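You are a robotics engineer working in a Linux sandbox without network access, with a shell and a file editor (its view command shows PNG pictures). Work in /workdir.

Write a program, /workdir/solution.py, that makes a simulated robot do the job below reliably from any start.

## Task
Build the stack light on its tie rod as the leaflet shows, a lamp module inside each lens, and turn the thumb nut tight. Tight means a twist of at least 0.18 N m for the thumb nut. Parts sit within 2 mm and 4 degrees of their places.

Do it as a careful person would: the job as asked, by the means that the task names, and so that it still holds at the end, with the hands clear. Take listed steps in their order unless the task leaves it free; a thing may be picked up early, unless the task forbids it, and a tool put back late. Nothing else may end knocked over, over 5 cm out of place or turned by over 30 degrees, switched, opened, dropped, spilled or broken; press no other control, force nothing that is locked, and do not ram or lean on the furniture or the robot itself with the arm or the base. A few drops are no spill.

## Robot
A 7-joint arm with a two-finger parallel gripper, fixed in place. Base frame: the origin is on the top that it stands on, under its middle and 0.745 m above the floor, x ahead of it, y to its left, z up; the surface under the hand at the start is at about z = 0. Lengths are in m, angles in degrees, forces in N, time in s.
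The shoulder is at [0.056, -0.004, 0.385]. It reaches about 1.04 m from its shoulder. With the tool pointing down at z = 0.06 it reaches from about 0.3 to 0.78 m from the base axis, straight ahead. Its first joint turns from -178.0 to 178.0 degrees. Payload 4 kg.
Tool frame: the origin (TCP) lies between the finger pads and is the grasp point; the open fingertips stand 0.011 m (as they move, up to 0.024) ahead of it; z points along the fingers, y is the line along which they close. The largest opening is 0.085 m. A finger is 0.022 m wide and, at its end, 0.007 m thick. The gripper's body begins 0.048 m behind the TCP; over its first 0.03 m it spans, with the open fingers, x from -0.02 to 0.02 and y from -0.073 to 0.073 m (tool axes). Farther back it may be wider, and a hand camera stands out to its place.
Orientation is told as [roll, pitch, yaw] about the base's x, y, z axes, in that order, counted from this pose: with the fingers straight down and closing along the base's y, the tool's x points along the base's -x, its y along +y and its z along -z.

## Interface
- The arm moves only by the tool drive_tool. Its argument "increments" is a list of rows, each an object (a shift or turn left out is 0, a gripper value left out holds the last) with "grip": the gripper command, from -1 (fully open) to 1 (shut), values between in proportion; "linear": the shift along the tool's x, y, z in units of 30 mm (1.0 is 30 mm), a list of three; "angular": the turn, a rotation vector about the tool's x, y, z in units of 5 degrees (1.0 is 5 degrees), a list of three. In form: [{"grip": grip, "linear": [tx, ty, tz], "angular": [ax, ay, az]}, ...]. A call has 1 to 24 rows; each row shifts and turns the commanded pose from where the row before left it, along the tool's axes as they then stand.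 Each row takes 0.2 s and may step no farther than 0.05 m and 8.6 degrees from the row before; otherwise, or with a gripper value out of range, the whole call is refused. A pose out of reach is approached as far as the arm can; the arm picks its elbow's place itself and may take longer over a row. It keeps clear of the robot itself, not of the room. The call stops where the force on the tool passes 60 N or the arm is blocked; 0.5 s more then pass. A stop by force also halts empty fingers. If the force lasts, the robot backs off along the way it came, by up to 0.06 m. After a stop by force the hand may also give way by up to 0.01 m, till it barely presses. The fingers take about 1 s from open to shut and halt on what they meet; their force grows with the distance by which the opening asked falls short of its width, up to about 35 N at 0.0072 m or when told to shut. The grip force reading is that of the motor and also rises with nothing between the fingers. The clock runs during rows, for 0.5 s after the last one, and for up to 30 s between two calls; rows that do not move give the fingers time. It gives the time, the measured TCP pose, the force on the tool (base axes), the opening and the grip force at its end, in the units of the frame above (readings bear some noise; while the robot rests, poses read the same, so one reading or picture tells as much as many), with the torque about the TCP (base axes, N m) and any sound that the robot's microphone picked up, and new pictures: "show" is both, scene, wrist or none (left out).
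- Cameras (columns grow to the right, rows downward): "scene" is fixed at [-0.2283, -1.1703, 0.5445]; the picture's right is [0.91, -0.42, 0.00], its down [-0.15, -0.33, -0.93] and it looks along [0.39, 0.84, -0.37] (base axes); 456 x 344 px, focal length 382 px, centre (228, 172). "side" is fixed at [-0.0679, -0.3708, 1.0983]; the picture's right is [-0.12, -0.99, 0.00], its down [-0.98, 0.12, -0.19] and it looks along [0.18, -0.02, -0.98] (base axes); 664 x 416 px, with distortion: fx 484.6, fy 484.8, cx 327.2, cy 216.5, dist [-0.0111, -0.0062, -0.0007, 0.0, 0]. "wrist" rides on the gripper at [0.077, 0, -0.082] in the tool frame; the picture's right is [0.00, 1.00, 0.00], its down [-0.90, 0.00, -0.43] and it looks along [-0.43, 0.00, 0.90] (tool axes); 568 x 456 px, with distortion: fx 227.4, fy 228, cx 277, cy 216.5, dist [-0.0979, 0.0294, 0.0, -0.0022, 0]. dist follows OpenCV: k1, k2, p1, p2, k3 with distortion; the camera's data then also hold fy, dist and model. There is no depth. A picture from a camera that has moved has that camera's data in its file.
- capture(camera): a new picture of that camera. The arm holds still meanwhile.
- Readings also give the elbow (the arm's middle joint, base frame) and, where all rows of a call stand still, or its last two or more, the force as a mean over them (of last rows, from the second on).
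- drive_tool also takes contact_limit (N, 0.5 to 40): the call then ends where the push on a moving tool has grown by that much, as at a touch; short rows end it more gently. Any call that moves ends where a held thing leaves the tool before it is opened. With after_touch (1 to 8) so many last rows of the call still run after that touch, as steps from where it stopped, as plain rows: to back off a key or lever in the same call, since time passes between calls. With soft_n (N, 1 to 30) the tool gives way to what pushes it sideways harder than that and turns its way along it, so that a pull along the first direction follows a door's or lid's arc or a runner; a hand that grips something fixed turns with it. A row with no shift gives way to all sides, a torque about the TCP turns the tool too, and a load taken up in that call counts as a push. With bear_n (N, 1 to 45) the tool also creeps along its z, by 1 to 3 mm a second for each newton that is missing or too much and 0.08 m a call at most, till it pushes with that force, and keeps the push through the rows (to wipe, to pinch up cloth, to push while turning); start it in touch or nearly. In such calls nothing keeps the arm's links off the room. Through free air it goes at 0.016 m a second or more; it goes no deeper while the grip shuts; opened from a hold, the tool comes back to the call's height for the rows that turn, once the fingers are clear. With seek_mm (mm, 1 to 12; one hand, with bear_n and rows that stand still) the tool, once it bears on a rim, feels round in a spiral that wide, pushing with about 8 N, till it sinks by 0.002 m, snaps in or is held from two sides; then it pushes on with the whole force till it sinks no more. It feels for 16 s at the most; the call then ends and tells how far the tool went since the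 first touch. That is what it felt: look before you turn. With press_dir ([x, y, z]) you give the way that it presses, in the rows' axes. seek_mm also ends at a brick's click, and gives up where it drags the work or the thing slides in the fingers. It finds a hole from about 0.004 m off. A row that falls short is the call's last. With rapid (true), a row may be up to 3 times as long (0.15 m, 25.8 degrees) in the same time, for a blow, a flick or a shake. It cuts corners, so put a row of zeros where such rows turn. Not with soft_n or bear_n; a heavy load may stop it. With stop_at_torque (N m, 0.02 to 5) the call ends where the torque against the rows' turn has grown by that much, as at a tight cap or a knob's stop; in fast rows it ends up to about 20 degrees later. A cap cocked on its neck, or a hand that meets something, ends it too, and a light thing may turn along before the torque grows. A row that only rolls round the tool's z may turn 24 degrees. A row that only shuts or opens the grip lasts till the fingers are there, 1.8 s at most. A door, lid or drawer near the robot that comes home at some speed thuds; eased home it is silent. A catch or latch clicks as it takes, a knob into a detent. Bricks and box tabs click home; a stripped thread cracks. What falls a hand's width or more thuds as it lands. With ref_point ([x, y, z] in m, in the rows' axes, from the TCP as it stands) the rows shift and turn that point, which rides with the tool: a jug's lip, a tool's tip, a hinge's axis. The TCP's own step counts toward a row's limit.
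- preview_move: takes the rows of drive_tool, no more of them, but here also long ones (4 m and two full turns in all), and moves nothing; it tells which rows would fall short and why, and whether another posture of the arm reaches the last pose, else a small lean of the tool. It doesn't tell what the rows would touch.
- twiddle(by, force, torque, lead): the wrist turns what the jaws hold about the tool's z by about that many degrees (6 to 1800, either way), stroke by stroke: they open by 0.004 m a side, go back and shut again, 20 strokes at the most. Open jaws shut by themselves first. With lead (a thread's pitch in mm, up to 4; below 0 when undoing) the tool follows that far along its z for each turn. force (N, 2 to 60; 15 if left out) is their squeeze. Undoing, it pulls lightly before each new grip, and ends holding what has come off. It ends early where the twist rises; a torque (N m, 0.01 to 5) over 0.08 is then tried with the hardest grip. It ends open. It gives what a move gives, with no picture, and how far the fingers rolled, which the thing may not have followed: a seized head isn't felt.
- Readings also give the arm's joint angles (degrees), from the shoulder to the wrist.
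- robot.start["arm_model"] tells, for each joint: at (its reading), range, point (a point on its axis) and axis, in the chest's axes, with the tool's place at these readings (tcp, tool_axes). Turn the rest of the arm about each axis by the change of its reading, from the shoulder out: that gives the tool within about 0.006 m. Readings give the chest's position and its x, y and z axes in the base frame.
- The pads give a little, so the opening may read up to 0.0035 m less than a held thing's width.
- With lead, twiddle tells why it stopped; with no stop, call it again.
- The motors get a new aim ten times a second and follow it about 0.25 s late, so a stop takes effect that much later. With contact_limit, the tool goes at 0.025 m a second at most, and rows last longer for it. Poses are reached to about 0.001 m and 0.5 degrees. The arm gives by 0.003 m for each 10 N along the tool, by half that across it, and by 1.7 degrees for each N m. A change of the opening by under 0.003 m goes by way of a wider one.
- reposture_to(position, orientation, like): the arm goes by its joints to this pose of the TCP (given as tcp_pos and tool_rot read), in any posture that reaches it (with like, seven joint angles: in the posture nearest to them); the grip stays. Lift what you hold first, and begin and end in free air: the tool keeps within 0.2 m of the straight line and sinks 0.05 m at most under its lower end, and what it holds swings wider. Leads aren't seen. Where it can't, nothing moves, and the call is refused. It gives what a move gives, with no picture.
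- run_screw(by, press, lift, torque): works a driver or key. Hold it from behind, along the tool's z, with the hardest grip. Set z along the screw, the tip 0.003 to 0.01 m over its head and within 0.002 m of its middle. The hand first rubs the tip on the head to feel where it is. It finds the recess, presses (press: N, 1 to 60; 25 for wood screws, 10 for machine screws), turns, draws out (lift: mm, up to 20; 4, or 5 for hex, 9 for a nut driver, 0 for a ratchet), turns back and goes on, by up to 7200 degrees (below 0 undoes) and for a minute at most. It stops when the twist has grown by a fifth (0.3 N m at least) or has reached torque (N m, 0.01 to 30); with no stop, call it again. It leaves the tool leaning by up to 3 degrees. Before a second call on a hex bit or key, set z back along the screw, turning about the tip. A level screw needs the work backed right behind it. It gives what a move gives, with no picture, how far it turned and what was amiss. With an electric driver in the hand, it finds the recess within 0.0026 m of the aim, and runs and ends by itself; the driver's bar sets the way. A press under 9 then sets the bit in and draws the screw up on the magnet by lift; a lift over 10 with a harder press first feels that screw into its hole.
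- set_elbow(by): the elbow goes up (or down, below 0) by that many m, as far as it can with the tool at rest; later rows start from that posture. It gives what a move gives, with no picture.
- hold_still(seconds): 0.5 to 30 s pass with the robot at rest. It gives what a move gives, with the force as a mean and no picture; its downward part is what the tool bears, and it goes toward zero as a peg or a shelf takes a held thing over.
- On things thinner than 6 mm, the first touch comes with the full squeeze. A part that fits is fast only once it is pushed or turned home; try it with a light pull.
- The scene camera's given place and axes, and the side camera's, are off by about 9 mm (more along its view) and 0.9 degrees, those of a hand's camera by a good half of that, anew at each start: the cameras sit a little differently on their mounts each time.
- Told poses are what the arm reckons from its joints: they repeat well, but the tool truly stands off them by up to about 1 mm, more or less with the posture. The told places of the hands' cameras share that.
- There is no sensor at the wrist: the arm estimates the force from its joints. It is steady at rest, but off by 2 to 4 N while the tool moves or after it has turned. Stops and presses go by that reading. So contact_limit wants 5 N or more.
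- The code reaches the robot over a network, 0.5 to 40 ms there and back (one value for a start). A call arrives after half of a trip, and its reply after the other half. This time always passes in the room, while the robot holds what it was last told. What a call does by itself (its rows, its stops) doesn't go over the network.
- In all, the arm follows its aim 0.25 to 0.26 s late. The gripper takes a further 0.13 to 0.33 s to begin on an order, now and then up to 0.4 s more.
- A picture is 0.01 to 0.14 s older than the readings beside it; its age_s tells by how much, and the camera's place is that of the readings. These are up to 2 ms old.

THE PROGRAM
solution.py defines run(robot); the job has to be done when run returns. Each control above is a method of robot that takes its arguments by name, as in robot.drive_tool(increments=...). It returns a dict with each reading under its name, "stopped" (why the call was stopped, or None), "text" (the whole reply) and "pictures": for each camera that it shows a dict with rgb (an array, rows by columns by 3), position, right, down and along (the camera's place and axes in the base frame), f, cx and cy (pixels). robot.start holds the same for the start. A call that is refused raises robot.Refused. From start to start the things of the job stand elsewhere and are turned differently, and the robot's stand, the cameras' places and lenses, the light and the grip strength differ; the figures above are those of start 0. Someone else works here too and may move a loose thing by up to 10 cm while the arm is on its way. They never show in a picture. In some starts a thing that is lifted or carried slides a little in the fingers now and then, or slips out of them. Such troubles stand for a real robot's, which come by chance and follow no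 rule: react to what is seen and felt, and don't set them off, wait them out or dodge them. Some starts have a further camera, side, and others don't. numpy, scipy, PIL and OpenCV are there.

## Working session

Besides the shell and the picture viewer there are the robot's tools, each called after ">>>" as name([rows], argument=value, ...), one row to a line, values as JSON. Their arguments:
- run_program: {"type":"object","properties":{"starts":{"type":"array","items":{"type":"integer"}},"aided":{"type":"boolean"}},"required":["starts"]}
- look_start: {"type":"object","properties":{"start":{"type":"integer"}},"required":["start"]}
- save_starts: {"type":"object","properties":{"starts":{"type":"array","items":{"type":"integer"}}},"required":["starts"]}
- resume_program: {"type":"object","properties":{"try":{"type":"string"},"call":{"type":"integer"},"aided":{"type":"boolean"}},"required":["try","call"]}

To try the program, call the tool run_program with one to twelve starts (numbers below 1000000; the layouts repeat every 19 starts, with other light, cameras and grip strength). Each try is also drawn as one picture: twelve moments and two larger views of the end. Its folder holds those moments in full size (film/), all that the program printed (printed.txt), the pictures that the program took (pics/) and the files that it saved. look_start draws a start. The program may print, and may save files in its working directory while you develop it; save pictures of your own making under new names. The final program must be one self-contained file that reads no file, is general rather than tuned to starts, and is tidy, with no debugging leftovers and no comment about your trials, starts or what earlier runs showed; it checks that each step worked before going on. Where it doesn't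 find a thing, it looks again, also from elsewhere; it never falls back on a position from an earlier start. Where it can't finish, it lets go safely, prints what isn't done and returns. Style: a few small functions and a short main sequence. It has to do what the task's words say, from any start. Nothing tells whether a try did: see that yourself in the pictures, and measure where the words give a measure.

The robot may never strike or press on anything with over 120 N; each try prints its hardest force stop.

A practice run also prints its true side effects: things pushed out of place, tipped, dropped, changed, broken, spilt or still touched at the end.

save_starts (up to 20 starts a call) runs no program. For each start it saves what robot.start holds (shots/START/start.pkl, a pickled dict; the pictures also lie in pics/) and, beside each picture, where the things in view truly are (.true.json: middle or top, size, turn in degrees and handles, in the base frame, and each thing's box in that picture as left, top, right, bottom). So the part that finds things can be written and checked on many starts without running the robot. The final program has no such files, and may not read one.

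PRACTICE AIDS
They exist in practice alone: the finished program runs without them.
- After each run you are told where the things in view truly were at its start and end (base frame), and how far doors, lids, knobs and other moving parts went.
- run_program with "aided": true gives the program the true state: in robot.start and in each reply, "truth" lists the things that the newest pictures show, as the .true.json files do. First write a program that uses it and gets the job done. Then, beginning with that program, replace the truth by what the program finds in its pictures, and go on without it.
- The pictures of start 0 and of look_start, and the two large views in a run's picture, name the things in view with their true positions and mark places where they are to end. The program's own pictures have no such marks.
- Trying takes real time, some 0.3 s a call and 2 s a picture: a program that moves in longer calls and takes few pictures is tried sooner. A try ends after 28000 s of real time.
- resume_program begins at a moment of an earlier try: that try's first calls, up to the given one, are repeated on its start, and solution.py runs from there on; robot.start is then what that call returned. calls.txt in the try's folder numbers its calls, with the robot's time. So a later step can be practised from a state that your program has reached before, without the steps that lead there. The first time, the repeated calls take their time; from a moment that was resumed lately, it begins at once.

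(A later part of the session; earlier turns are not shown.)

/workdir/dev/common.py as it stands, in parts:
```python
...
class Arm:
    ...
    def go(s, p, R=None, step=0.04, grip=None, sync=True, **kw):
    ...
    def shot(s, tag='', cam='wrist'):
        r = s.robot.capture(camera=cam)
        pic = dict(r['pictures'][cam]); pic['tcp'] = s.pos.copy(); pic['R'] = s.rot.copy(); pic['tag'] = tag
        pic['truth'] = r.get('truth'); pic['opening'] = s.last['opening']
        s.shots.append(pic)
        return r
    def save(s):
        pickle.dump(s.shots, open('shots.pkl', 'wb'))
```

```bash
cd /workdir; cut -c1-420 runs/003_start0/printed.txt | grep -v chest | tail -32
cat > dev/cam.py <<'EOF'
import numpy as np, cv2
def proj(pic,P):
    Rc=np.array([pic['right'],pic['down'],pic['along']]); K=np.array([[pic['f'],0,pic['cx']],[0,pic.get('fy',pic['f']),pic['cy']],[0,0,1]])
    Q=(np.asarray(P,float).reshape(-1,3)-pic['position'])@Rc.T
    return cv2.projectPoints(Q,np.zeros(3),np.zeros(3),K,np.array(pic.get('dist',np.zeros(5)),float))[0].reshape(-1,2)
EOF
python3 - <<'EOF'
import sys; sys.path.insert(0,'dev')
from cam import *; import pickle
S=pickle.load(open('runs/003_start0/shots.pkl','rb'))
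ims=[]
for i,ax in ((1,0),(2,1),(7,1)):
    p=S[i]
    z,u=np.meshgrid(np.arange(-0.36,0.05,0.0005),np.arange(-0.13,0.13,0.0005),indexing='ij')
    T=np.zeros(z.shape+(3,)); T[...,2]=z; T[...,ax]=u
    uv=proj(p,T.reshape(-1,3)@p['R'].T+p['tcp']).reshape(z.shape+(2,)).astype(np.float32)
    im=cv2.remap(p['rgb'],uv[...,0],uv[...,1],cv2.INTER_CUBIC)
    im=(255*(im/255.)**0.6).astype(np.uint8)
    for k in range(0,im.shape[0],40): cv2.line(im,(0,k),(im.shape[1],k),(255,255,0),1); cv2.putText(im,str(k//2-360),(0,k-2),0,0.4,(255,0,0),1)
    for k in range(20,im.shape[1],40): cv2.line(im,(k,0),(k,im.shape[0]),(255,255,0),1); cv2.putText(im,str(k//2-130),(k,12),0,0.4,(255,0,0),1)
    ims.append(im)
cv2.imwrite('pics/a.png',np.hstack(ims)[...,::-1])
EOF
```

```text
torque: [0.11, -0.27, 0.3]
opening: 0.0853
gripper_force: 0.1
joint angles: [-98.2, -18.3, 6.8, 110.3, -58.1, 16.2, -28.1]
elbow: [0.073, 0.131, 0.784]
joints allow a turn about the tool's z of: [160.0, 0.0]
t: 12.9
tcp_pos: [-0.0003, -0.4795, 0.7196]
tool_rot: [0.3, -80.0, -90.1]
contact_force: [6.6, 1.1, 0.9]
torque: [0.06, -0.34, -0.82]
opening: 0.0473
gripper_force: 0.1
joint angles: [-116.3, -17.8, -4.1, 110.0, -71.2, 23.8, -107.6]
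elbow: [0.112, 0.1182, 0.785]
joints allow a turn about the tool's z of: [70.0, -90.0]
t: 20.4
tcp_pos: [-0.0012, -0.48, 0.7201]
tool_rot: [-1.8, 79.9, 87.9]
contact_force: [-6.9, -0.8, -2.0]
torque: [-0.18, -0.11, 1.6]
opening: 0.0853
gripper_force: 0.1
joint angles: [-97.1, -18.3, 7.6, 110.1, -56.8, 16.1, 60.3]
elbow: [0.071, 0.1309, 0.7849]
joints allow a turn about the tool's z of: [250.0, 0.0]
-0.5 0.0645 0.0 21.6
0 0.0424 0.0 22.8
0.4 0.0252 0.0 23.9
1 0.0 25.8 25.3
{'stopped': None, 'text': 'would fall short: row 1 (row 1: joint 4 at its end (1 is at the shoulder); short by 0.399 m and 0.0 degrees; no clear posture reaches the last pose from here)', 'would fall short': 'row 1 (row 1: joint 4 at its end (1 is at the shoulder); short by 0.399 m and 0.0 degrees; no clear posture reaches the last pose from here)', 'truth': [{'name': 'lamp module', 'centre': [0.245, -0.262, 0.011], 
{'stopped': None, 'text': 'every row is in reach', 'every row is in reach': '', 'truth': [{'name': 'lamp module', 'centre': [0.245, -0.262, 0.011], 'size': [0.027, 0.027, 0.021], 'yaw': 162.0, 'tilt': 0, 'foot_top_z': [0.0, 0.021]}, {'name': 'white lens', 'centre': [0.049, -0.464, 0.016], 'size': [0.046, 0.046, 0.032], 'yaw': -137.0, 'tilt': 0, 'foot_top_z': [0.0, 0.032]}, {'name': 'tier spacer', 'centre': [0.338, -0
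```

View /workdir/pics/a.png

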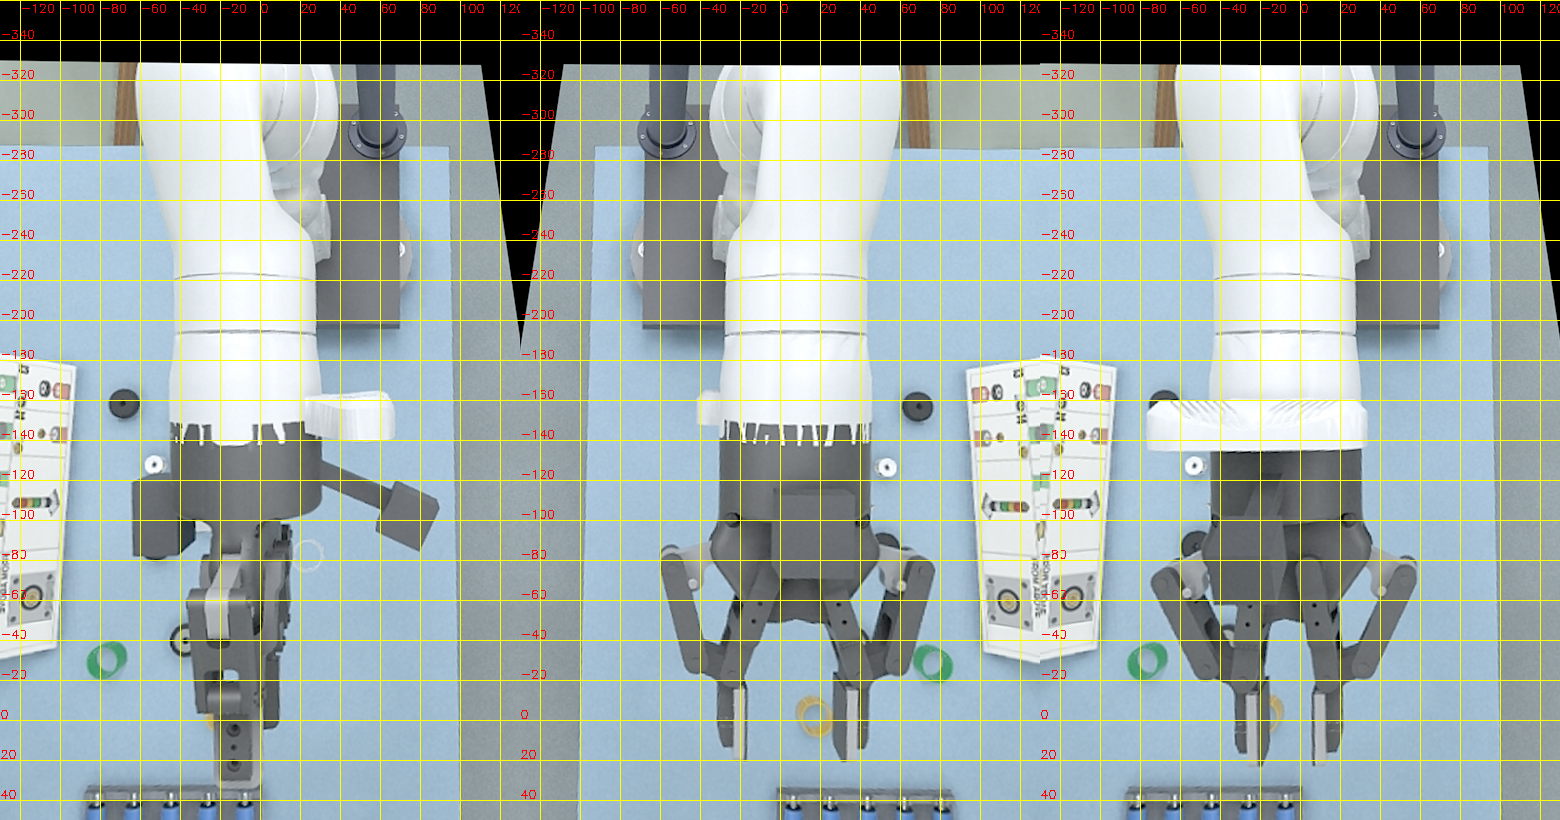

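```bash
cd /workdir; cat >> dev/common.py <<'EOF'

def aim(az, tilt):
    az, t = np.radians([az, tilt])
    h = np.array([np.cos(az), np.sin(az), 0]); up = np.array([0, 0, 1.0])
    x = np.cos(t) * h + np.sin(t) * up; z = np.sin(t) * h - np.cos(t) * up
    return np.column_stack([x, np.cross(z, x), z])
CAM = np.array([0.077, 0, -0.082])
def brief(r):
    return ' '.join(f"{k}={r[k]}" for k in r if k in ('t','tcp_pos','tool_rot','contact_force','torque','opening','gripper_force','joint angles','stopped') or k not in ('text','truth','pictures','elbow','chest position','chest axes',"joints allow a turn about the tool's z of"))
EOF
cat dev/common.py > solution.py; cat >> solution.py <<'EOF'
def run(robot):
    a = Arm(robot)
    def cam_at(c, az, tilt, tag, via=True):
        R = aim(az, tilt); p = np.array(c) - R @ CAM
        if via:
            a.go([*a.pos[:2], 0.33]); a.go([*p[:2], 0.33], R)
        r = a.go(p, R); print(tag, brief(r)); a.shot(tag)
    def close(xy, az, tag):
        h = aim(az, 0)[:, 0]
        cam_at(np.array([*xy, 0.075]) + 0.03 * h, az, -25, tag)
        cam_at(np.array([*xy, 0.075]) + 0.075 * h, az, -25, tag, False)
        cam_at(np.array([*xy, 0.035]) + 0.075 * h, az, -45, tag, False)
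    close([0.338,-0.234], 100, 'spacer')
    close([0.076,-0.341], 190, 'lamp')
    close([0.226,-0.584], 190, 'cover')
    close([0.166,-0.685], 170, 'yellow')
    cam_at([0.11,-0.44,0.085], 170, -30, 'nut')
    cam_at([0.06,-0.385,0.085], 180, -45, 'base')
    cam_at([0.09,-0.385,0.11], 180, -45, 'base', False)
    cam_at([0.14,-0.385,0.26], 180, -45, 'tip', False)
    cam_at([0.14,-0.385,0.28], 180, -45, 'tip', False)
    for az in (100,150,200,250,300):
        h = aim(az, 0)[:, 0]
        cam_at(np.array([0.195,-0.385,0.42]) + 0.08*h, az, 0, 'top')
    cam_at([0.195,-0.36,0.42], 300, 50, 'top50', False)
    cam_at([0.215,-0.33,0.42], 300, 50, 'top50', False)
    a.save()
EOF
```

```text
(no output)
```

>>> run_program(starts=[0], aided=true)

```text
start 0: the program ran to its end; ended at 76 s after 70 calls; force stops 0; side effects: none; picture: runs/004_start0/film.png
truly, at the start (base frame, m): lamp module middle [0.245, -0.262, 0.011], turned 162.0 degrees; white lens middle [0.049, -0.464, 0.016], turned -137.0 degrees; tier spacer middle [0.338, -0.234, 0.009], turned -89.0 degrees; lamp module middle [0.076, -0.341, 0.011], turned -153.0 degrees; green lens middle [0.339, -0.61, 0.016], turned -151.0 degrees; tier spacer middle [0.134, -0.196, 0.009], turned -140.0 degrees; lamp module middle [0.077, -0.264, 0.011], turned -140.0 degrees; yellow lens middle [0.166, -0.685, 0.016], turned 16.0 degrees; tier spacer middle [0.277, -0.449, 0.009], turned 136.0 degrees; lamp module middle [0.284, -0.329, 0.011], turned -23.0 degrees; red lens middle [0.136, -0.501, 0.016], turned 39.0 degrees; top cover middle [0.226, -0.584, 0.009], turned -79.0 degrees; thumb nut middle [0.148, -0.444, 0.007], turned 84.0 degrees
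truly, at the end (base frame, m): lamp module middle [0.245, -0.262, 0.011], turned 162.0 degrees; white lens middle [0.049, -0.464, 0.016], turned -137.0 degrees; tier spacer middle [0.338, -0.234, 0.009], turned -89.0 degrees; lamp module middle [0.076, -0.341, 0.011], turned -153.0 degrees; green lens middle [0.299, -0.611, 0.023], turned -68.0 degrees; tier spacer middle [0.134, -0.196, 0.009], turned -140.0 degrees; lamp module middle [0.077, -0.264, 0.011], turned -140.0 degrees; yellow lens middle [0.166, -0.685, 0.016], turned 16.0 degrees; tier spacer middle [0.277, -0.449, 0.009], turned 136.0 degrees; lamp module middle [0.284, -0.329, 0.011], turned -23.0 degrees; red lens middle [0.136, -0.501, 0.016], turned 39.0 degrees; top cover middle [0.226, -0.584, 0.009], turned -79.0 degrees; thumb nut middle [0.148, -0.444, 0.007], turned 84.0 degrees; stack light leaflet middle [0.515, -0.385, 0.133], turned -90.0 degrees
rce=0.0 joint angles=[31.8, -98.0, 96.9, 118.0, -106.8, -50.2, 40.1]
tip stopped=None t=52.5 tcp_pos=[0.2513, -0.386, 0.2556] tool_rot=[0.1, -45.0, -0.5] contact_force=[1.4, 2.0, -1.5] torque=[0.0, -0.01, -0.15] opening=0.0853 gripper_force=0.0 joint angles=[38.6, -81.9, 81.7, 118.5, -120.4, -52.1, 27.8]
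tip stopped=None t=53.2 tcp_pos=[0.2532, -0.3847, 0.2772] tool_rot=[0.0, -44.9, 0.0] contact_force=[1.1, 0.8, -1.2] torque=[-0.11, -0.06, -0.09] opening=0.0853 gripper_force=0.1 joint angles=[38.9, -80.1, 79.2, 117.4, -123.2, -53.8, 27.9]
top stopped=None t=57.9 tcp_pos=[0.1947, -0.3821, 0.3386] tool_rot=[-0.1, 0.0, -80.0] contact_force=[4.9, 0.2, 1.2] torque=[-0.18, 0.55, 0.04] opening=0.0853 gripper_force=0.1 joint angles=[58.6, -34.4, 103.9, 100.9, -144.9, -73.2, -43.4]
top stopped=None t=62.2 tcp_pos=[0.1927, -0.3832, 0.3376] tool_rot=[-0.1, -0.1, -29.8] contact_force=[0.6, 0.3, 0.4] torque=[-0.08, -0.07, 0.26] opening=0.0853 gripper_force=0.0 joint angles=[56.8, -44.8, 90.6, 101.0, -134.6, -81.7, -4.0]
top stopped=None t=65.7 tcp_pos=[0.1926, -0.3862, 0.3379] tool_rot=[-0.1, 0.4, 20.3] contact_force=[-3.3, 1.6, -2.4] torque=[-0.21, -0.38, 0.1] opening=0.0853 gripper_force=0.0 joint angles=[58.6, -54.2, 80.8, 100.5, -126.5, -91.4, 37.7]
top stopped=None t=69.2 tcp_pos=[0.1941, -0.3877, 0.3381] tool_rot=[-0.2, -0.1, 69.9] contact_force=[-6.2, 0.7, -2.6] torque=[0.14, -0.69, 0.2] opening=0.0853 gripper_force=0.0 joint angles=[61.2, -62.3, 72.6, 100.0, -120.9, -100.1, 81.5]
top stopped=None t=72.6 tcp_pos=[0.1967, -0.3876, 0.3384] tool_rot=[-0.1, -0.1, 120.0] contact_force=[-7.6, 1.5, -4.4] torque=[-0.14, -0.62, 0.3] opening=0.0853 gripper_force=0.0 joint angles=[61.7, -62.3, 72.7, 99.7, -120.9, -100.4, 131.4]
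top50 stopped=None t=75.0 tcp_pos=[0.2012, -0.3742, 0.3125] tool_rot=[0.1, 42.2, 120.2] contact_force=[-8.5, -0.2, -3.4] torque=[0.01, -0.94, 1.01] opening=0.0853 gripper_force=0.0 joint angles=[52.5, -76.7, 52.0, 144.6, -87.0, -93.4, 100.0] out of reach, approached as far as the arm can=row 7 (row 7: joint 4 at its end (1 is at the shoulder); short by 0.005 m and 7.0 degrees)
top50 stopped=None t=75.8 tcp_pos=[0.201, -0.3741, 0.3125] tool_rot=[-0.2, 42.6, 120.0] contact_force=[-8.6, 0.1, -3.9] torque=[-0.19, -0.97, 1.04] opening=0.0853 gripper_force=0.1 joint angles=[52.3, -76.8, 51.9, 144.9, -86.7, -93.2, 99.8] out of reach, approached as far as the arm can=row 1 (row 1: joint 4 at its end (1 is at the shoulder); short by 0.039 m and 8.0 degrees)
```

```bash
cd /workdir; sed -e 's/contact_force.*joint angles/ja/' runs/004_start0/printed.txt | cut -c1-220 | head -16; python3 - <<'EOF'
import sys; sys.path.insert(0,'dev')
from cam import *; import pickle
S=pickle.load(open('runs/004_start0/shots.pkl','rb'))
C={'spacer':[0.338,-0.234,0.009],'lamp':[0.076,-0.341,0.011],'cover':[0.226,-0.584,0.009],'yellow':[0.166,-0.685,0.016],'nut':[0.148,-0.444,0.007],'base':[0.195,-0.385,0.05],'tip':[0.195,-0.385,0.25],'top':[0.195,-0.385,0.25],'top50':[0.195,-0.385,0.25]}
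ims=[]
for i,p in enumerate(S):
    uv=proj(p,C[p['tag']])[0]
    im=cv2.getRectSubPix(p['rgb'],(210,210),(float(uv[0]),float(uv[1])))
    im=cv2.resize(im,None,fx=1.5,fy=1.5,interpolation=cv2.INTER_CUBIC)[::-1,::-1]
    im=(255*(im/255.)**0.7).astype(np.uint8).copy(); cv2.putText(im,str(i),(5,18),0,0.6,(255,255,0),2)
    ims.append(im)
cv2.imwrite('pics/a.png',np.vstack([np.hstack(ims[r:r+6]) for r in range(0,24,6)])[...,::-1])
EOF
```

```text
spacer stopped=None t=7.0 tcp_pos=[0.3494, -0.306, 0.0324] tool_rot=[0.0, -24.9, -80.3] ja=[6.9, 74.3, 58.6, 130.7, -124.3, 40.0, -120.7]
spacer stopped=None t=8.0 tcp_pos=[0.3429, -0.2627, 0.034] tool_rot=[0.0, -24.9, -79.7] ja=[13.1, 74.4, 57.7, 136.0, -128.5, 40.6, -120.1]
spacer stopped=None t=9.1 tcp_pos=[0.3453, -0.2707, 0.0317] tool_rot=[0.0, -44.6, -80.0] ja=[32.0, 92.5, 56.8, 138.4, -155.6, 37.1, -124.2]
lamp stopped=None t=18.2 tcp_pos=[0.1483, -0.329, 0.0336] tool_rot=[-0.3, -25.1, 10.1] ja=[33.7, -109.1, 91.1, 125.3, -86.8, -78.6, 32.4]
lamp stopped=None t=19.2 tcp_pos=[0.1047, -0.3362, 0.0335] tool_rot=[0.1, -24.9, 9.9] ja=[28.1, -108.2, 90.8, 122.4, -90.2, -80.0, 40.7]
lamp stopped=None t=20.5 tcp_pos=[0.1132, -0.3339, 0.0312] tool_rot=[-0.1, -44.9, 9.9] ja=[18.2, -112.1, 97.0, 112.5, -106.6, -69.8, 64.8]
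cover stopped=None t=27.1 tcp_pos=[0.3009, -0.5745, 0.038] tool_rot=[-1.1, -25.2, 10.4] ja=[69.8, -94.0, 98.3, 71.5, -108.8, -64.2, 54.6]
cover stopped=None t=28.2 tcp_pos=[0.2545, -0.5764, 0.0286] tool_rot=[1.1, -25.0, 9.5] ja=[66.2, -94.6, 99.1, 69.8, -111.1, -66.9, 59.8]
cover stopped=None t=29.4 tcp_pos=[0.2626, -0.5779, 0.0314] tool_rot=[0.1, -44.6, 10.3] ja=[60.5, -105.2, 89.9, 64.1, -119.6, -68.0, 76.2]
yellow stopped=None t=35.8 tcp_pos=[0.2386, -0.6988, 0.0344] tool_rot=[-0.3, -25.0, -9.7] ja=[73.5, -94.3, 98.7, 46.7, -113.5, -65.3, 56.1]
yellow stopped=None t=37.5 tcp_pos=[0.1949, -0.6897, 0.0335] tool_rot=[0.1, -24.9, -10.0] ja=[68.3, -94.5, 98.1, 50.4, -112.7, -66.2, 57.2]
yellow stopped=None t=38.7 tcp_pos=[0.2032, -0.6916, 0.0319] tool_rot=[0.1, -44.6, -10.1] ja=[61.2, -103.8, 89.1, 50.3, -121.1, -61.9, 71.7]
nut stopped=None t=44.5 tcp_pos=[0.218, -0.4642, 0.0585] tool_rot=[2.4, -30.1, -11.2] ja=[48.2, -85.9, 108.3, 107.6, -101.6, -43.1, 21.4]
base stopped=None t=49.6 tcp_pos=[0.1729, -0.3838, 0.0804] tool_rot=[0.2, -45.3, 0.1] ja=[27.4, -101.5, 98.7, 115.9, -107.5, -52.7, 47.4]
base stopped=None t=50.4 tcp_pos=[0.2031, -0.3856, 0.1067] tool_rot=[0.1, -44.9, 0.2] ja=[31.8, -98.0, 96.9, 118.0, -106.8, -50.2, 40.1]
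tip stopped=None t=52.5 tcp_pos=[0.2513, -0.386, 0.2556] tool_rot=[0.1, -45.0, -0.5] ja=[38.6, -81.9, 81.7, 118.5, -120.4, -52.1, 27.8]
```

View /workdir/pics/a.png

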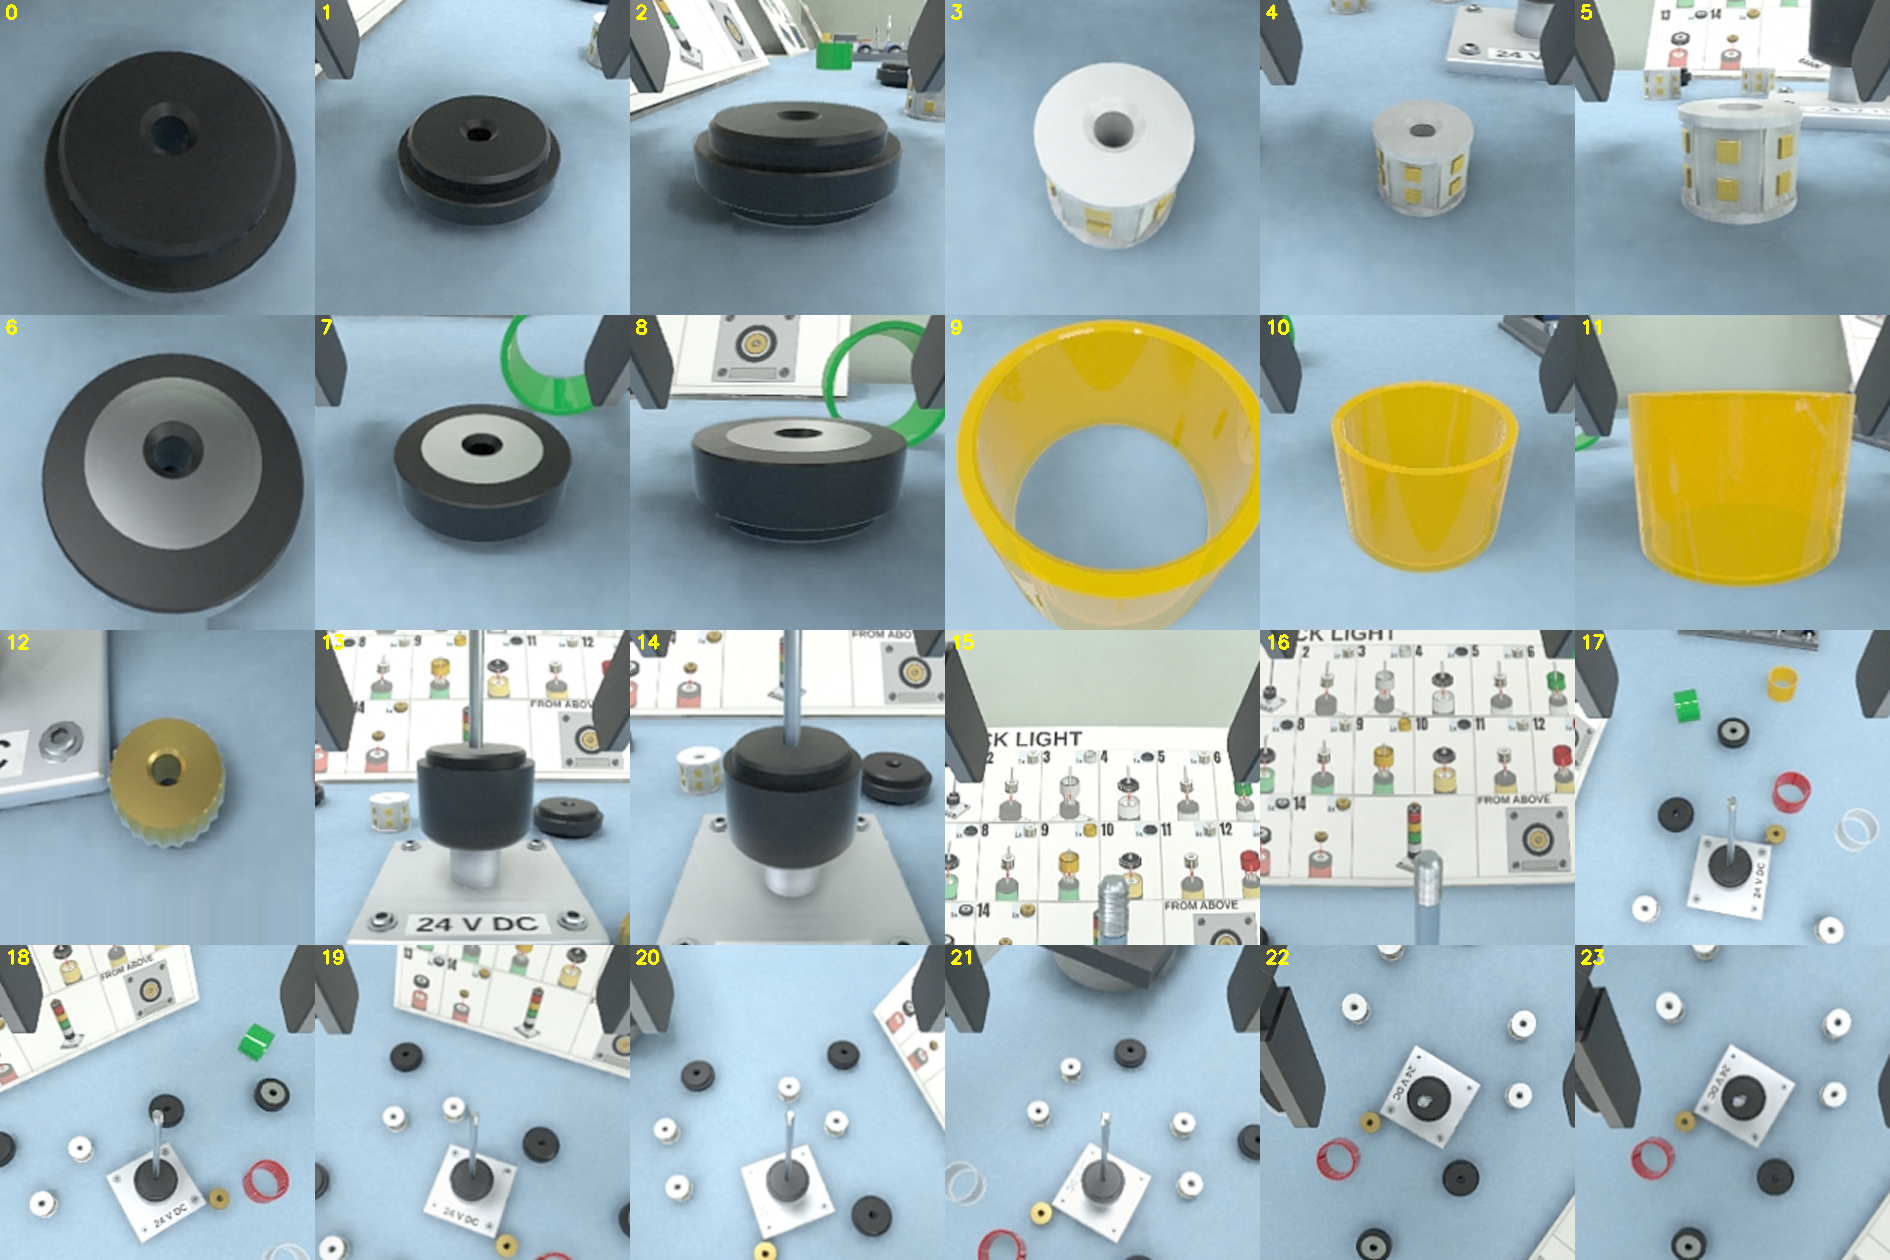

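```bash
cd /workdir; cat > dev/m1.py <<'EOF'
import sys; sys.path.insert(0,'dev')
from common import *; import pickle, json
from scipy.optimize import least_squares
from scipy import ndimage as ndi
np.set_printoptions(precision=2,suppress=True,linewidth=160)
S=pickle.load(open('runs/004_start0/shots.pkl','rb'))+pickle.load(open('runs/002_start0/shots.pkl','rb'))
def proj(p,P,m):
    A=np.array([p['right'],p['down'],p['along']])
    Q=((np.asarray(P)-p['position'])@A.T-m[:3])@Rot.from_rotvec(m[3:6]).as_matrix()
    x,y=Q[...,0]/Q[...,2],Q[...,1]/Q[...,2]; r=x*x+y*y; k1,k2,p1,p2,k3=p['dist']
    g=1+r*(k1+r*(k2+r*k3)); s=1+m[6]
    return np.stack([s*p['f']*(x*g+2*p1*x*y+p2*(r+2*x*x))+p['cx']+m[7],s*p['fy']*(y*g+p1*(r+2*y*y)+2*p2*x*y)+p['cy']+m[8]],-1)
PROF={'lamp module':[(13.5,0),(13.5,21)],'tier spacer':[(23.5,5),(23.5,13),(20,16.5),(18.5,18)],'top cover':[(23.5,5),(23.5,17)],'red lens':[(23,0),(23,32)],'yellow lens':[(23,0),(23,32)],'thumb nut':[(12.5,4),(12.5,14)]}
def outline(p,c,prof,m,n=48):
    t=np.linspace(0,2*np.pi,180,endpoint=False)
    P=np.concatenate([np.column_stack([r*np.cos(t),r*np.sin(t),z+0*t])/1000 for r,z in prof])
    uv=proj(p,P+c,m); a=np.linspace(0,2*np.pi,n,endpoint=False); N=np.column_stack([np.cos(a),np.sin(a)])
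    k=(uv@N.T).argmax(0); return P[k],uv[k],N
def edges(p,uv,N,w):
    s=np.arange(-w,w+.01,0.25); q=(uv[:,None]+N[:,None]*s[None,:,None]).astype(np.float32)
    v=cv2.remap(p['rgb'].astype(np.float32),q[...,0],q[...,1],cv2.INTER_CUBIC)
    g=np.linalg.norm(ndi.gaussian_filter1d(v,2.5,axis=1,order=1),axis=2); k=g.argmax(1)
    return uv+N*s[k][:,None]
if __name__=='__main__':
  for p in S[::4]:
    A=np.array([p['right'],p['down'],p['along']]); print(1000*p['R'].T@(p['position']-p['tcp']), 100*p['R'].T@A[2])
  T=[t for t in json.load(open('shots/0/pics/000_wrist.true.json'))['things'] if t['name'] in PROF]
  C=np.array([t['centre'][:2] for t in T]); C0=C.copy(); m=np.zeros(9); z0=0
  mask=np.max([p['rgb'].max(2) for p in S],0)<135; mask=cv2.dilate(mask.astype(np.uint8),np.ones((25,25)))
  for it,w in enumerate([None,None,3,2,2,2]):
    obs=[]
    for i,p in enumerate(S):
        for j,t in enumerate(T):
            c=np.r_[C[j],z0]; d=c-p['position']
            if d@p['along']<0.55*np.linalg.norm(d): continue
            P,uv,N=outline(p,c,PROF[t['name']],m)
            if uv.min()<8 or uv[:,0].max()>560 or uv[:,1].max()>448 or mask[uv[:,1].astype(int),uv[:,0].astype(int)].any(): continue
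            obs.append((i,j,P,edges(p,uv,N,w or 227*0.009/np.linalg.norm(d)+1),N))
    def res(x):
        m=x[:9].copy(); C=x[10:].reshape(-1,2)
        if it<4: m[6:]=0
        if it==5: m[6:]=[0,-.5,-.5]
        return np.concatenate([((proj(S[i],P+np.r_[C[j],x[9]],m)-e)*N).sum(1) for i,j,P,e,N in obs])
    r=least_squares(res,np.r_[m,z0,C.ravel()],loss='cauchy',f_scale=0.7,x_scale=np.r_[[.001]*7,1,1,[.001]*(1+C.size)],max_nfev=15); m=r.x[:9]; z0=r.x[9]; C=r.x[10:].reshape(-1,2)
    if it==5: m[6:]=[0,-.5,-.5]
    print(len(obs),m[:3]*1000,np.degrees(m[3:6]),m[6]*100,m[7:],z0*1000,np.median(abs(r.fun)))
  print(((C-C0)*1000).T); np.save('dev/m0.npy',m)
EOF
python3 dev/m1.py
```

```text
[ 77.52   0.34 -81.52] [-43.     0.02  90.29]
[ 76.87   0.61 -81.1 ] [-42.92  -0.02  90.32]
[ 77.07   0.72 -80.92] [-43.08  -0.19  90.25]
[ 76.83   0.32 -81.35] [-42.96  -0.07  90.31]
[ 76.79   0.2  -81.32] [-43.04  -0.01  90.26]
[ 76.46   0.11 -81.43] [-42.88   0.07  90.35]
[ 76.69   0.4  -80.99] [-43.02  -0.04  90.27]
[ 76.24   0.62 -81.36] [-42.95   0.12  90.3 ]
[ 76.42   0.69 -81.07] [-42.95  -0.1   90.3 ]
[ 76.66   0.68 -81.43] [-42.97  -0.06  90.3 ]
[ 77.08   0.4  -80.87] [-43.07   0.    90.25]
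201 [ 3.2  -1.62 -0.81] [-0.41 -0.65  0.14] 13.321936134538293 [  50.42 -183.2 ] 0.1884568991064618 0.53514063595825
108 [  1.07  17.39 -18.51] [-38.6  -11.15   0.77] -37.009747995653456 [ 229.47 -113.56] 12.021746374010384 8.226583262828399
45 [-264.44 -128.74 -775.62] [-46.48 -30.73   1.51] -37.00974807222629 [ 229.47 -113.56] -11.02065456824834 4.858251225863727Traceback (most recent call last):
  File "/workdir/dev/m1.py", line 44, in <module>
    r=least_squares(res,np.r_[m,z0,C.ravel()],loss='cauchy',f_scale=0.7,x_scale=np.r_[[.001]*7,1,1,[.001]*(1+C.size)],max_nfev=15); m=r.x[:9]; z0=r.x[9]; C=r.x[10:].reshape(-1,2)
    return func(*args, **kwargs)
    vector_fun = VectorFunction(
        fun_wrapped,
    ...<6 lines>...
        workers=workers
    )
    self._update_fun()
    ~~~~~~~~~~~~~~~~^^
    self.f = self.fun_wrapped(xp_copy(self.x))
             ~~~~~~~~~~~~~~~~^^^^^^^^^^^^^^^^^
    return np.atleast_1d(self.fun(x))
                         ~~~~~~~~^^^
    return self.f(x, *self.args, **self.kwargs)
           ~~~~~~^^^^^^^^^^^^^^^^^^^^^^^^^^^^^^
  File "/workdir/dev/m1.py", line 43, in res
    return np.concatenate([((proj(S[i],P+np.r_[C[j],x[9]],m)-e)*N).sum(1) for i,j,P,e,N in obs])
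           ~~~~~~~~~~~~~~^^^^^^^^^^^^^^^^^^^^^^^^^^^^^^^^^^^^^^^^^^^^^^^^^^^^^^^^^^^^^^^^^^^^^^^
ValueError: need at least one array to concatenate
```

```bash
cd /workdir; python3 - <<'EOF'
s=open('dev/m1.py').read()
s=s.replace("""        if it<4: m[6:]=0
        if it==5: m[6:]=[0,-.5,-.5]
""","").replace("for i,j,P,e,N in obs])","for i,j,P,e,N in obs]+[(m[6:]-[0,-.5,-.5])*[1000,5,5]*(it!=4)]*100)").replace("    if it==5: m[6:]=[0,-.5,-.5]\n","").replace("m=np.zeros(9)","m=np.r_[np.zeros(7),-.5,-.5]")
open('dev/m1.py','w').write(s)
EOF
python3 dev/m1.py | tail -8
```

```text
201 [ 3.08 -1.85 -0.83] [-0.32 -0.74  0.13] 6.267590984393235e-06 [-0.5  -0.51] 0.056095163632452066 0.48040140293645467
201 [ 3.1  -1.89 -0.65] [-0.32 -0.75  0.12] -0.0016584187935897996 [-0.5  -0.51] -0.006391218423569737 0.4241382182998418
201 [ 3.1  -1.91 -0.66] [-0.32 -0.75  0.13] 0.00012730501510532997 [-0.5  -0.51] -0.006639593449689911 0.28228312754837603
201 [ 3.08 -1.94 -0.66] [-0.32 -0.75  0.14] 2.1647711428319756e-05 [-0.5  -0.51] -0.001552630628397525 0.2593455101160358
201 [ 3.07 -1.97 -0.65] [-0.26 -0.75  0.14] 0.020969226752612473 [-0.51 -0.8 ] -0.03437388077463421 0.2683009299552682
201 [ 3.08 -1.92 -0.65] [-0.32 -0.75  0.14] -9.989572267857884e-05 [-0.5  -0.51] 0.002383059968126181 0.26844591366582526
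[[ 0.05  0.27 -0.86 -0.04 -0.6  -0.63  0.55  0.47 -0.58 -0.21 -0.02]
 [ 1.02 -0.24  0.51 -0.34  0.75  0.65  0.16  0.5   0.2  -0.36 -0.03]]
```

```bash
cd /workdir; cat > dev/m2.py <<'EOF'
import sys; sys.path.insert(0,'dev')
from m1 import *
m=np.load('dev/m0.npy')
def ring(r,z,n=36):
    t=np.linspace(0,2*np.pi,n,endpoint=False); return np.column_stack([r*np.cos(t),r*np.sin(t),z+0*t])/1000
def fit(views,c,prof):
    c=np.array(c,float)
    for w in (4,3,2):
        ob=[]
        for i in views:
            P,uv,N=outline(S[i],c,prof,m); ob.append((i,P,edges(S[i],uv,N,w),N))
        c=least_squares(lambda c:np.concatenate([((proj(S[i],P+c,m)-e)*N).sum(1) for i,P,e,N in ob]),c,loss='cauchy',f_scale=.7,x_scale=.001).x
    print(c*1000); return c
D={'spacer':([0,1,2],[.338,-.234,0],[(18.5,0),(20,1.5),(23.5,5),(23.5,13),(20,13),(20,16.5),(18.5,18),(5,18),(3.5,16.5)],[0,2]),
'lamp':([3,4,5],[.076,-.341,0],[(13.5,0),(13.5,21),(5,21),(3.5,19.5)],[3,5]),
'cover':([6,7,8],[.226,-.584,0],[(18.5,0),(20,1.5),(23.5,5),(23.5,17),(15.5,17),(5,17),(3.5,15.5)],[6,8]),
'lens':([9,10,11],[.166,-.685,0],[(23,0),(23,32),(20.5,32)],[9,10]),
'nut':([12,36,37,39],[.148,-.444,0],[(13,4),(13,14),(4.5,14),(3,12.5)],[12,39]),
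'base':([13,14,17,18,19,20,21],[.195,-.385,0],[(23.5,36),(23.5,66),(20,66),(20,69.5),(18.5,71),(3,71)],[13,14])}
ims=[]
def show(i,c,prof,zc=None,half=None):
    uv=np.concatenate([proj(S[i],c+ring(r,z,36 if r>6 else 12),m) for r,z in prof]); mid=(uv.max(0)+uv.min(0))/2; h=half or (uv.max(0)-uv.min(0)).max()*0.58; k=200/h
    im=cv2.warpAffine(S[i]['rgb'],np.array([[-k,0,200+k*mid[0]],[0,-k,200+k*mid[1]]]),(400,400),flags=cv2.INTER_CUBIC); im=(255*(im/255.)**0.7).astype(np.uint8)
    for q in 200-k*(uv-mid): cv2.circle(im,tuple(np.round(q).astype(int)),1,(255,0,0),-1)
    ims.append(im)
for n,(v,c,prof,sh) in D.items():
    c=fit(v,c,prof)
    for i in sh: show(i,c,prof)
for i in (15,16,40): show(i,c,[(3,230),(3,240),(1.5,243)],half=30)
cv2.imwrite('pics/a.png',np.vstack([np.hstack(ims[r:r+5]) for r in range(0,15,5)])[...,::-1])
EOF
python3 dev/m2.py
```

```text
[ 338.14 -234.48   -0.48]
[  75.01 -340.61    0.43]
[ 226.06 -584.4    -0.12]
[ 165.08 -684.32    0.2 ]
[ 148.07 -443.74   -1.37]
[ 196.31 -384.75   -3.06]
```

View /workdir/pics/a.png

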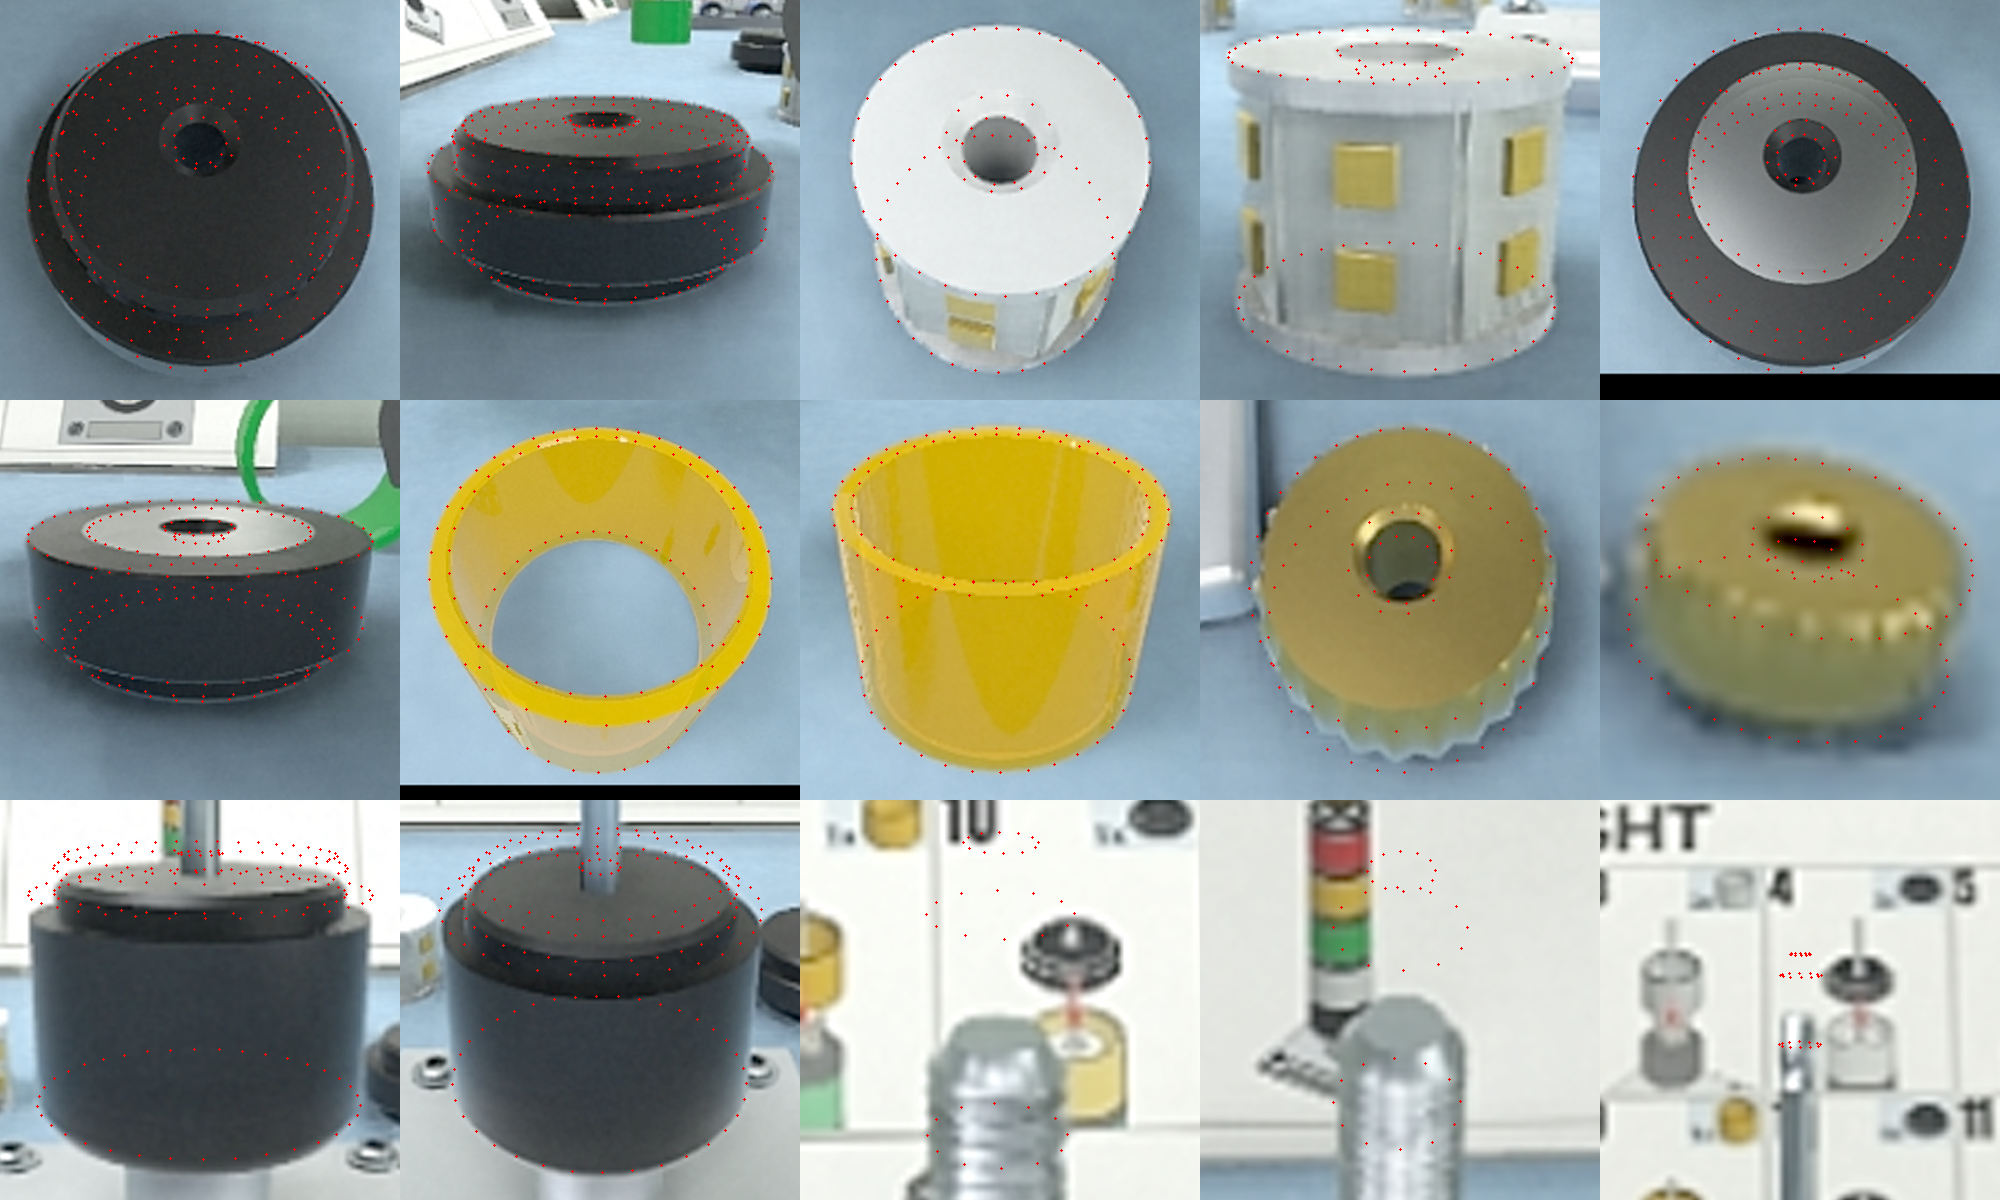

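```bash
cd /workdir
python3 - <<'EOF'
import sys; sys.path.insert(0,'dev')
from cam import *; import pickle
ims=[]
for i in range(20):
    p=pickle.load(open(f'shots/{i}/start.pkl','rb'))['pictures']['side']
    x,y=np.meshgrid(np.arange(1.05,-0.4,-0.005),np.arange(1,-1,-0.005),indexing='ij')
    z=np.where(np.hypot(x,y)<0.0,0.1,0.1)
    uv=proj(p,np.stack([x,y,z],-1)).reshape(x.shape+(2,)).astype(np.float32)
    im=cv2.remap(p['rgb'],uv[...,0],uv[...,1],cv2.INTER_LINEAR)
    cv2.circle(im,(200,198),40,(255,255,0),1);cv2.circle(im,(200,198),146,(255,255,0),1); cv2.putText(im,str(i),(5,18),0,0.6,(255,255,0),2)
    ims.append(im)
cv2.imwrite('pics/a.png',np.vstack([np.hstack(ims[r:r+5]) for r in range(0,20,5)])[...,::-1])
EOF
```

```text
(no output)
```

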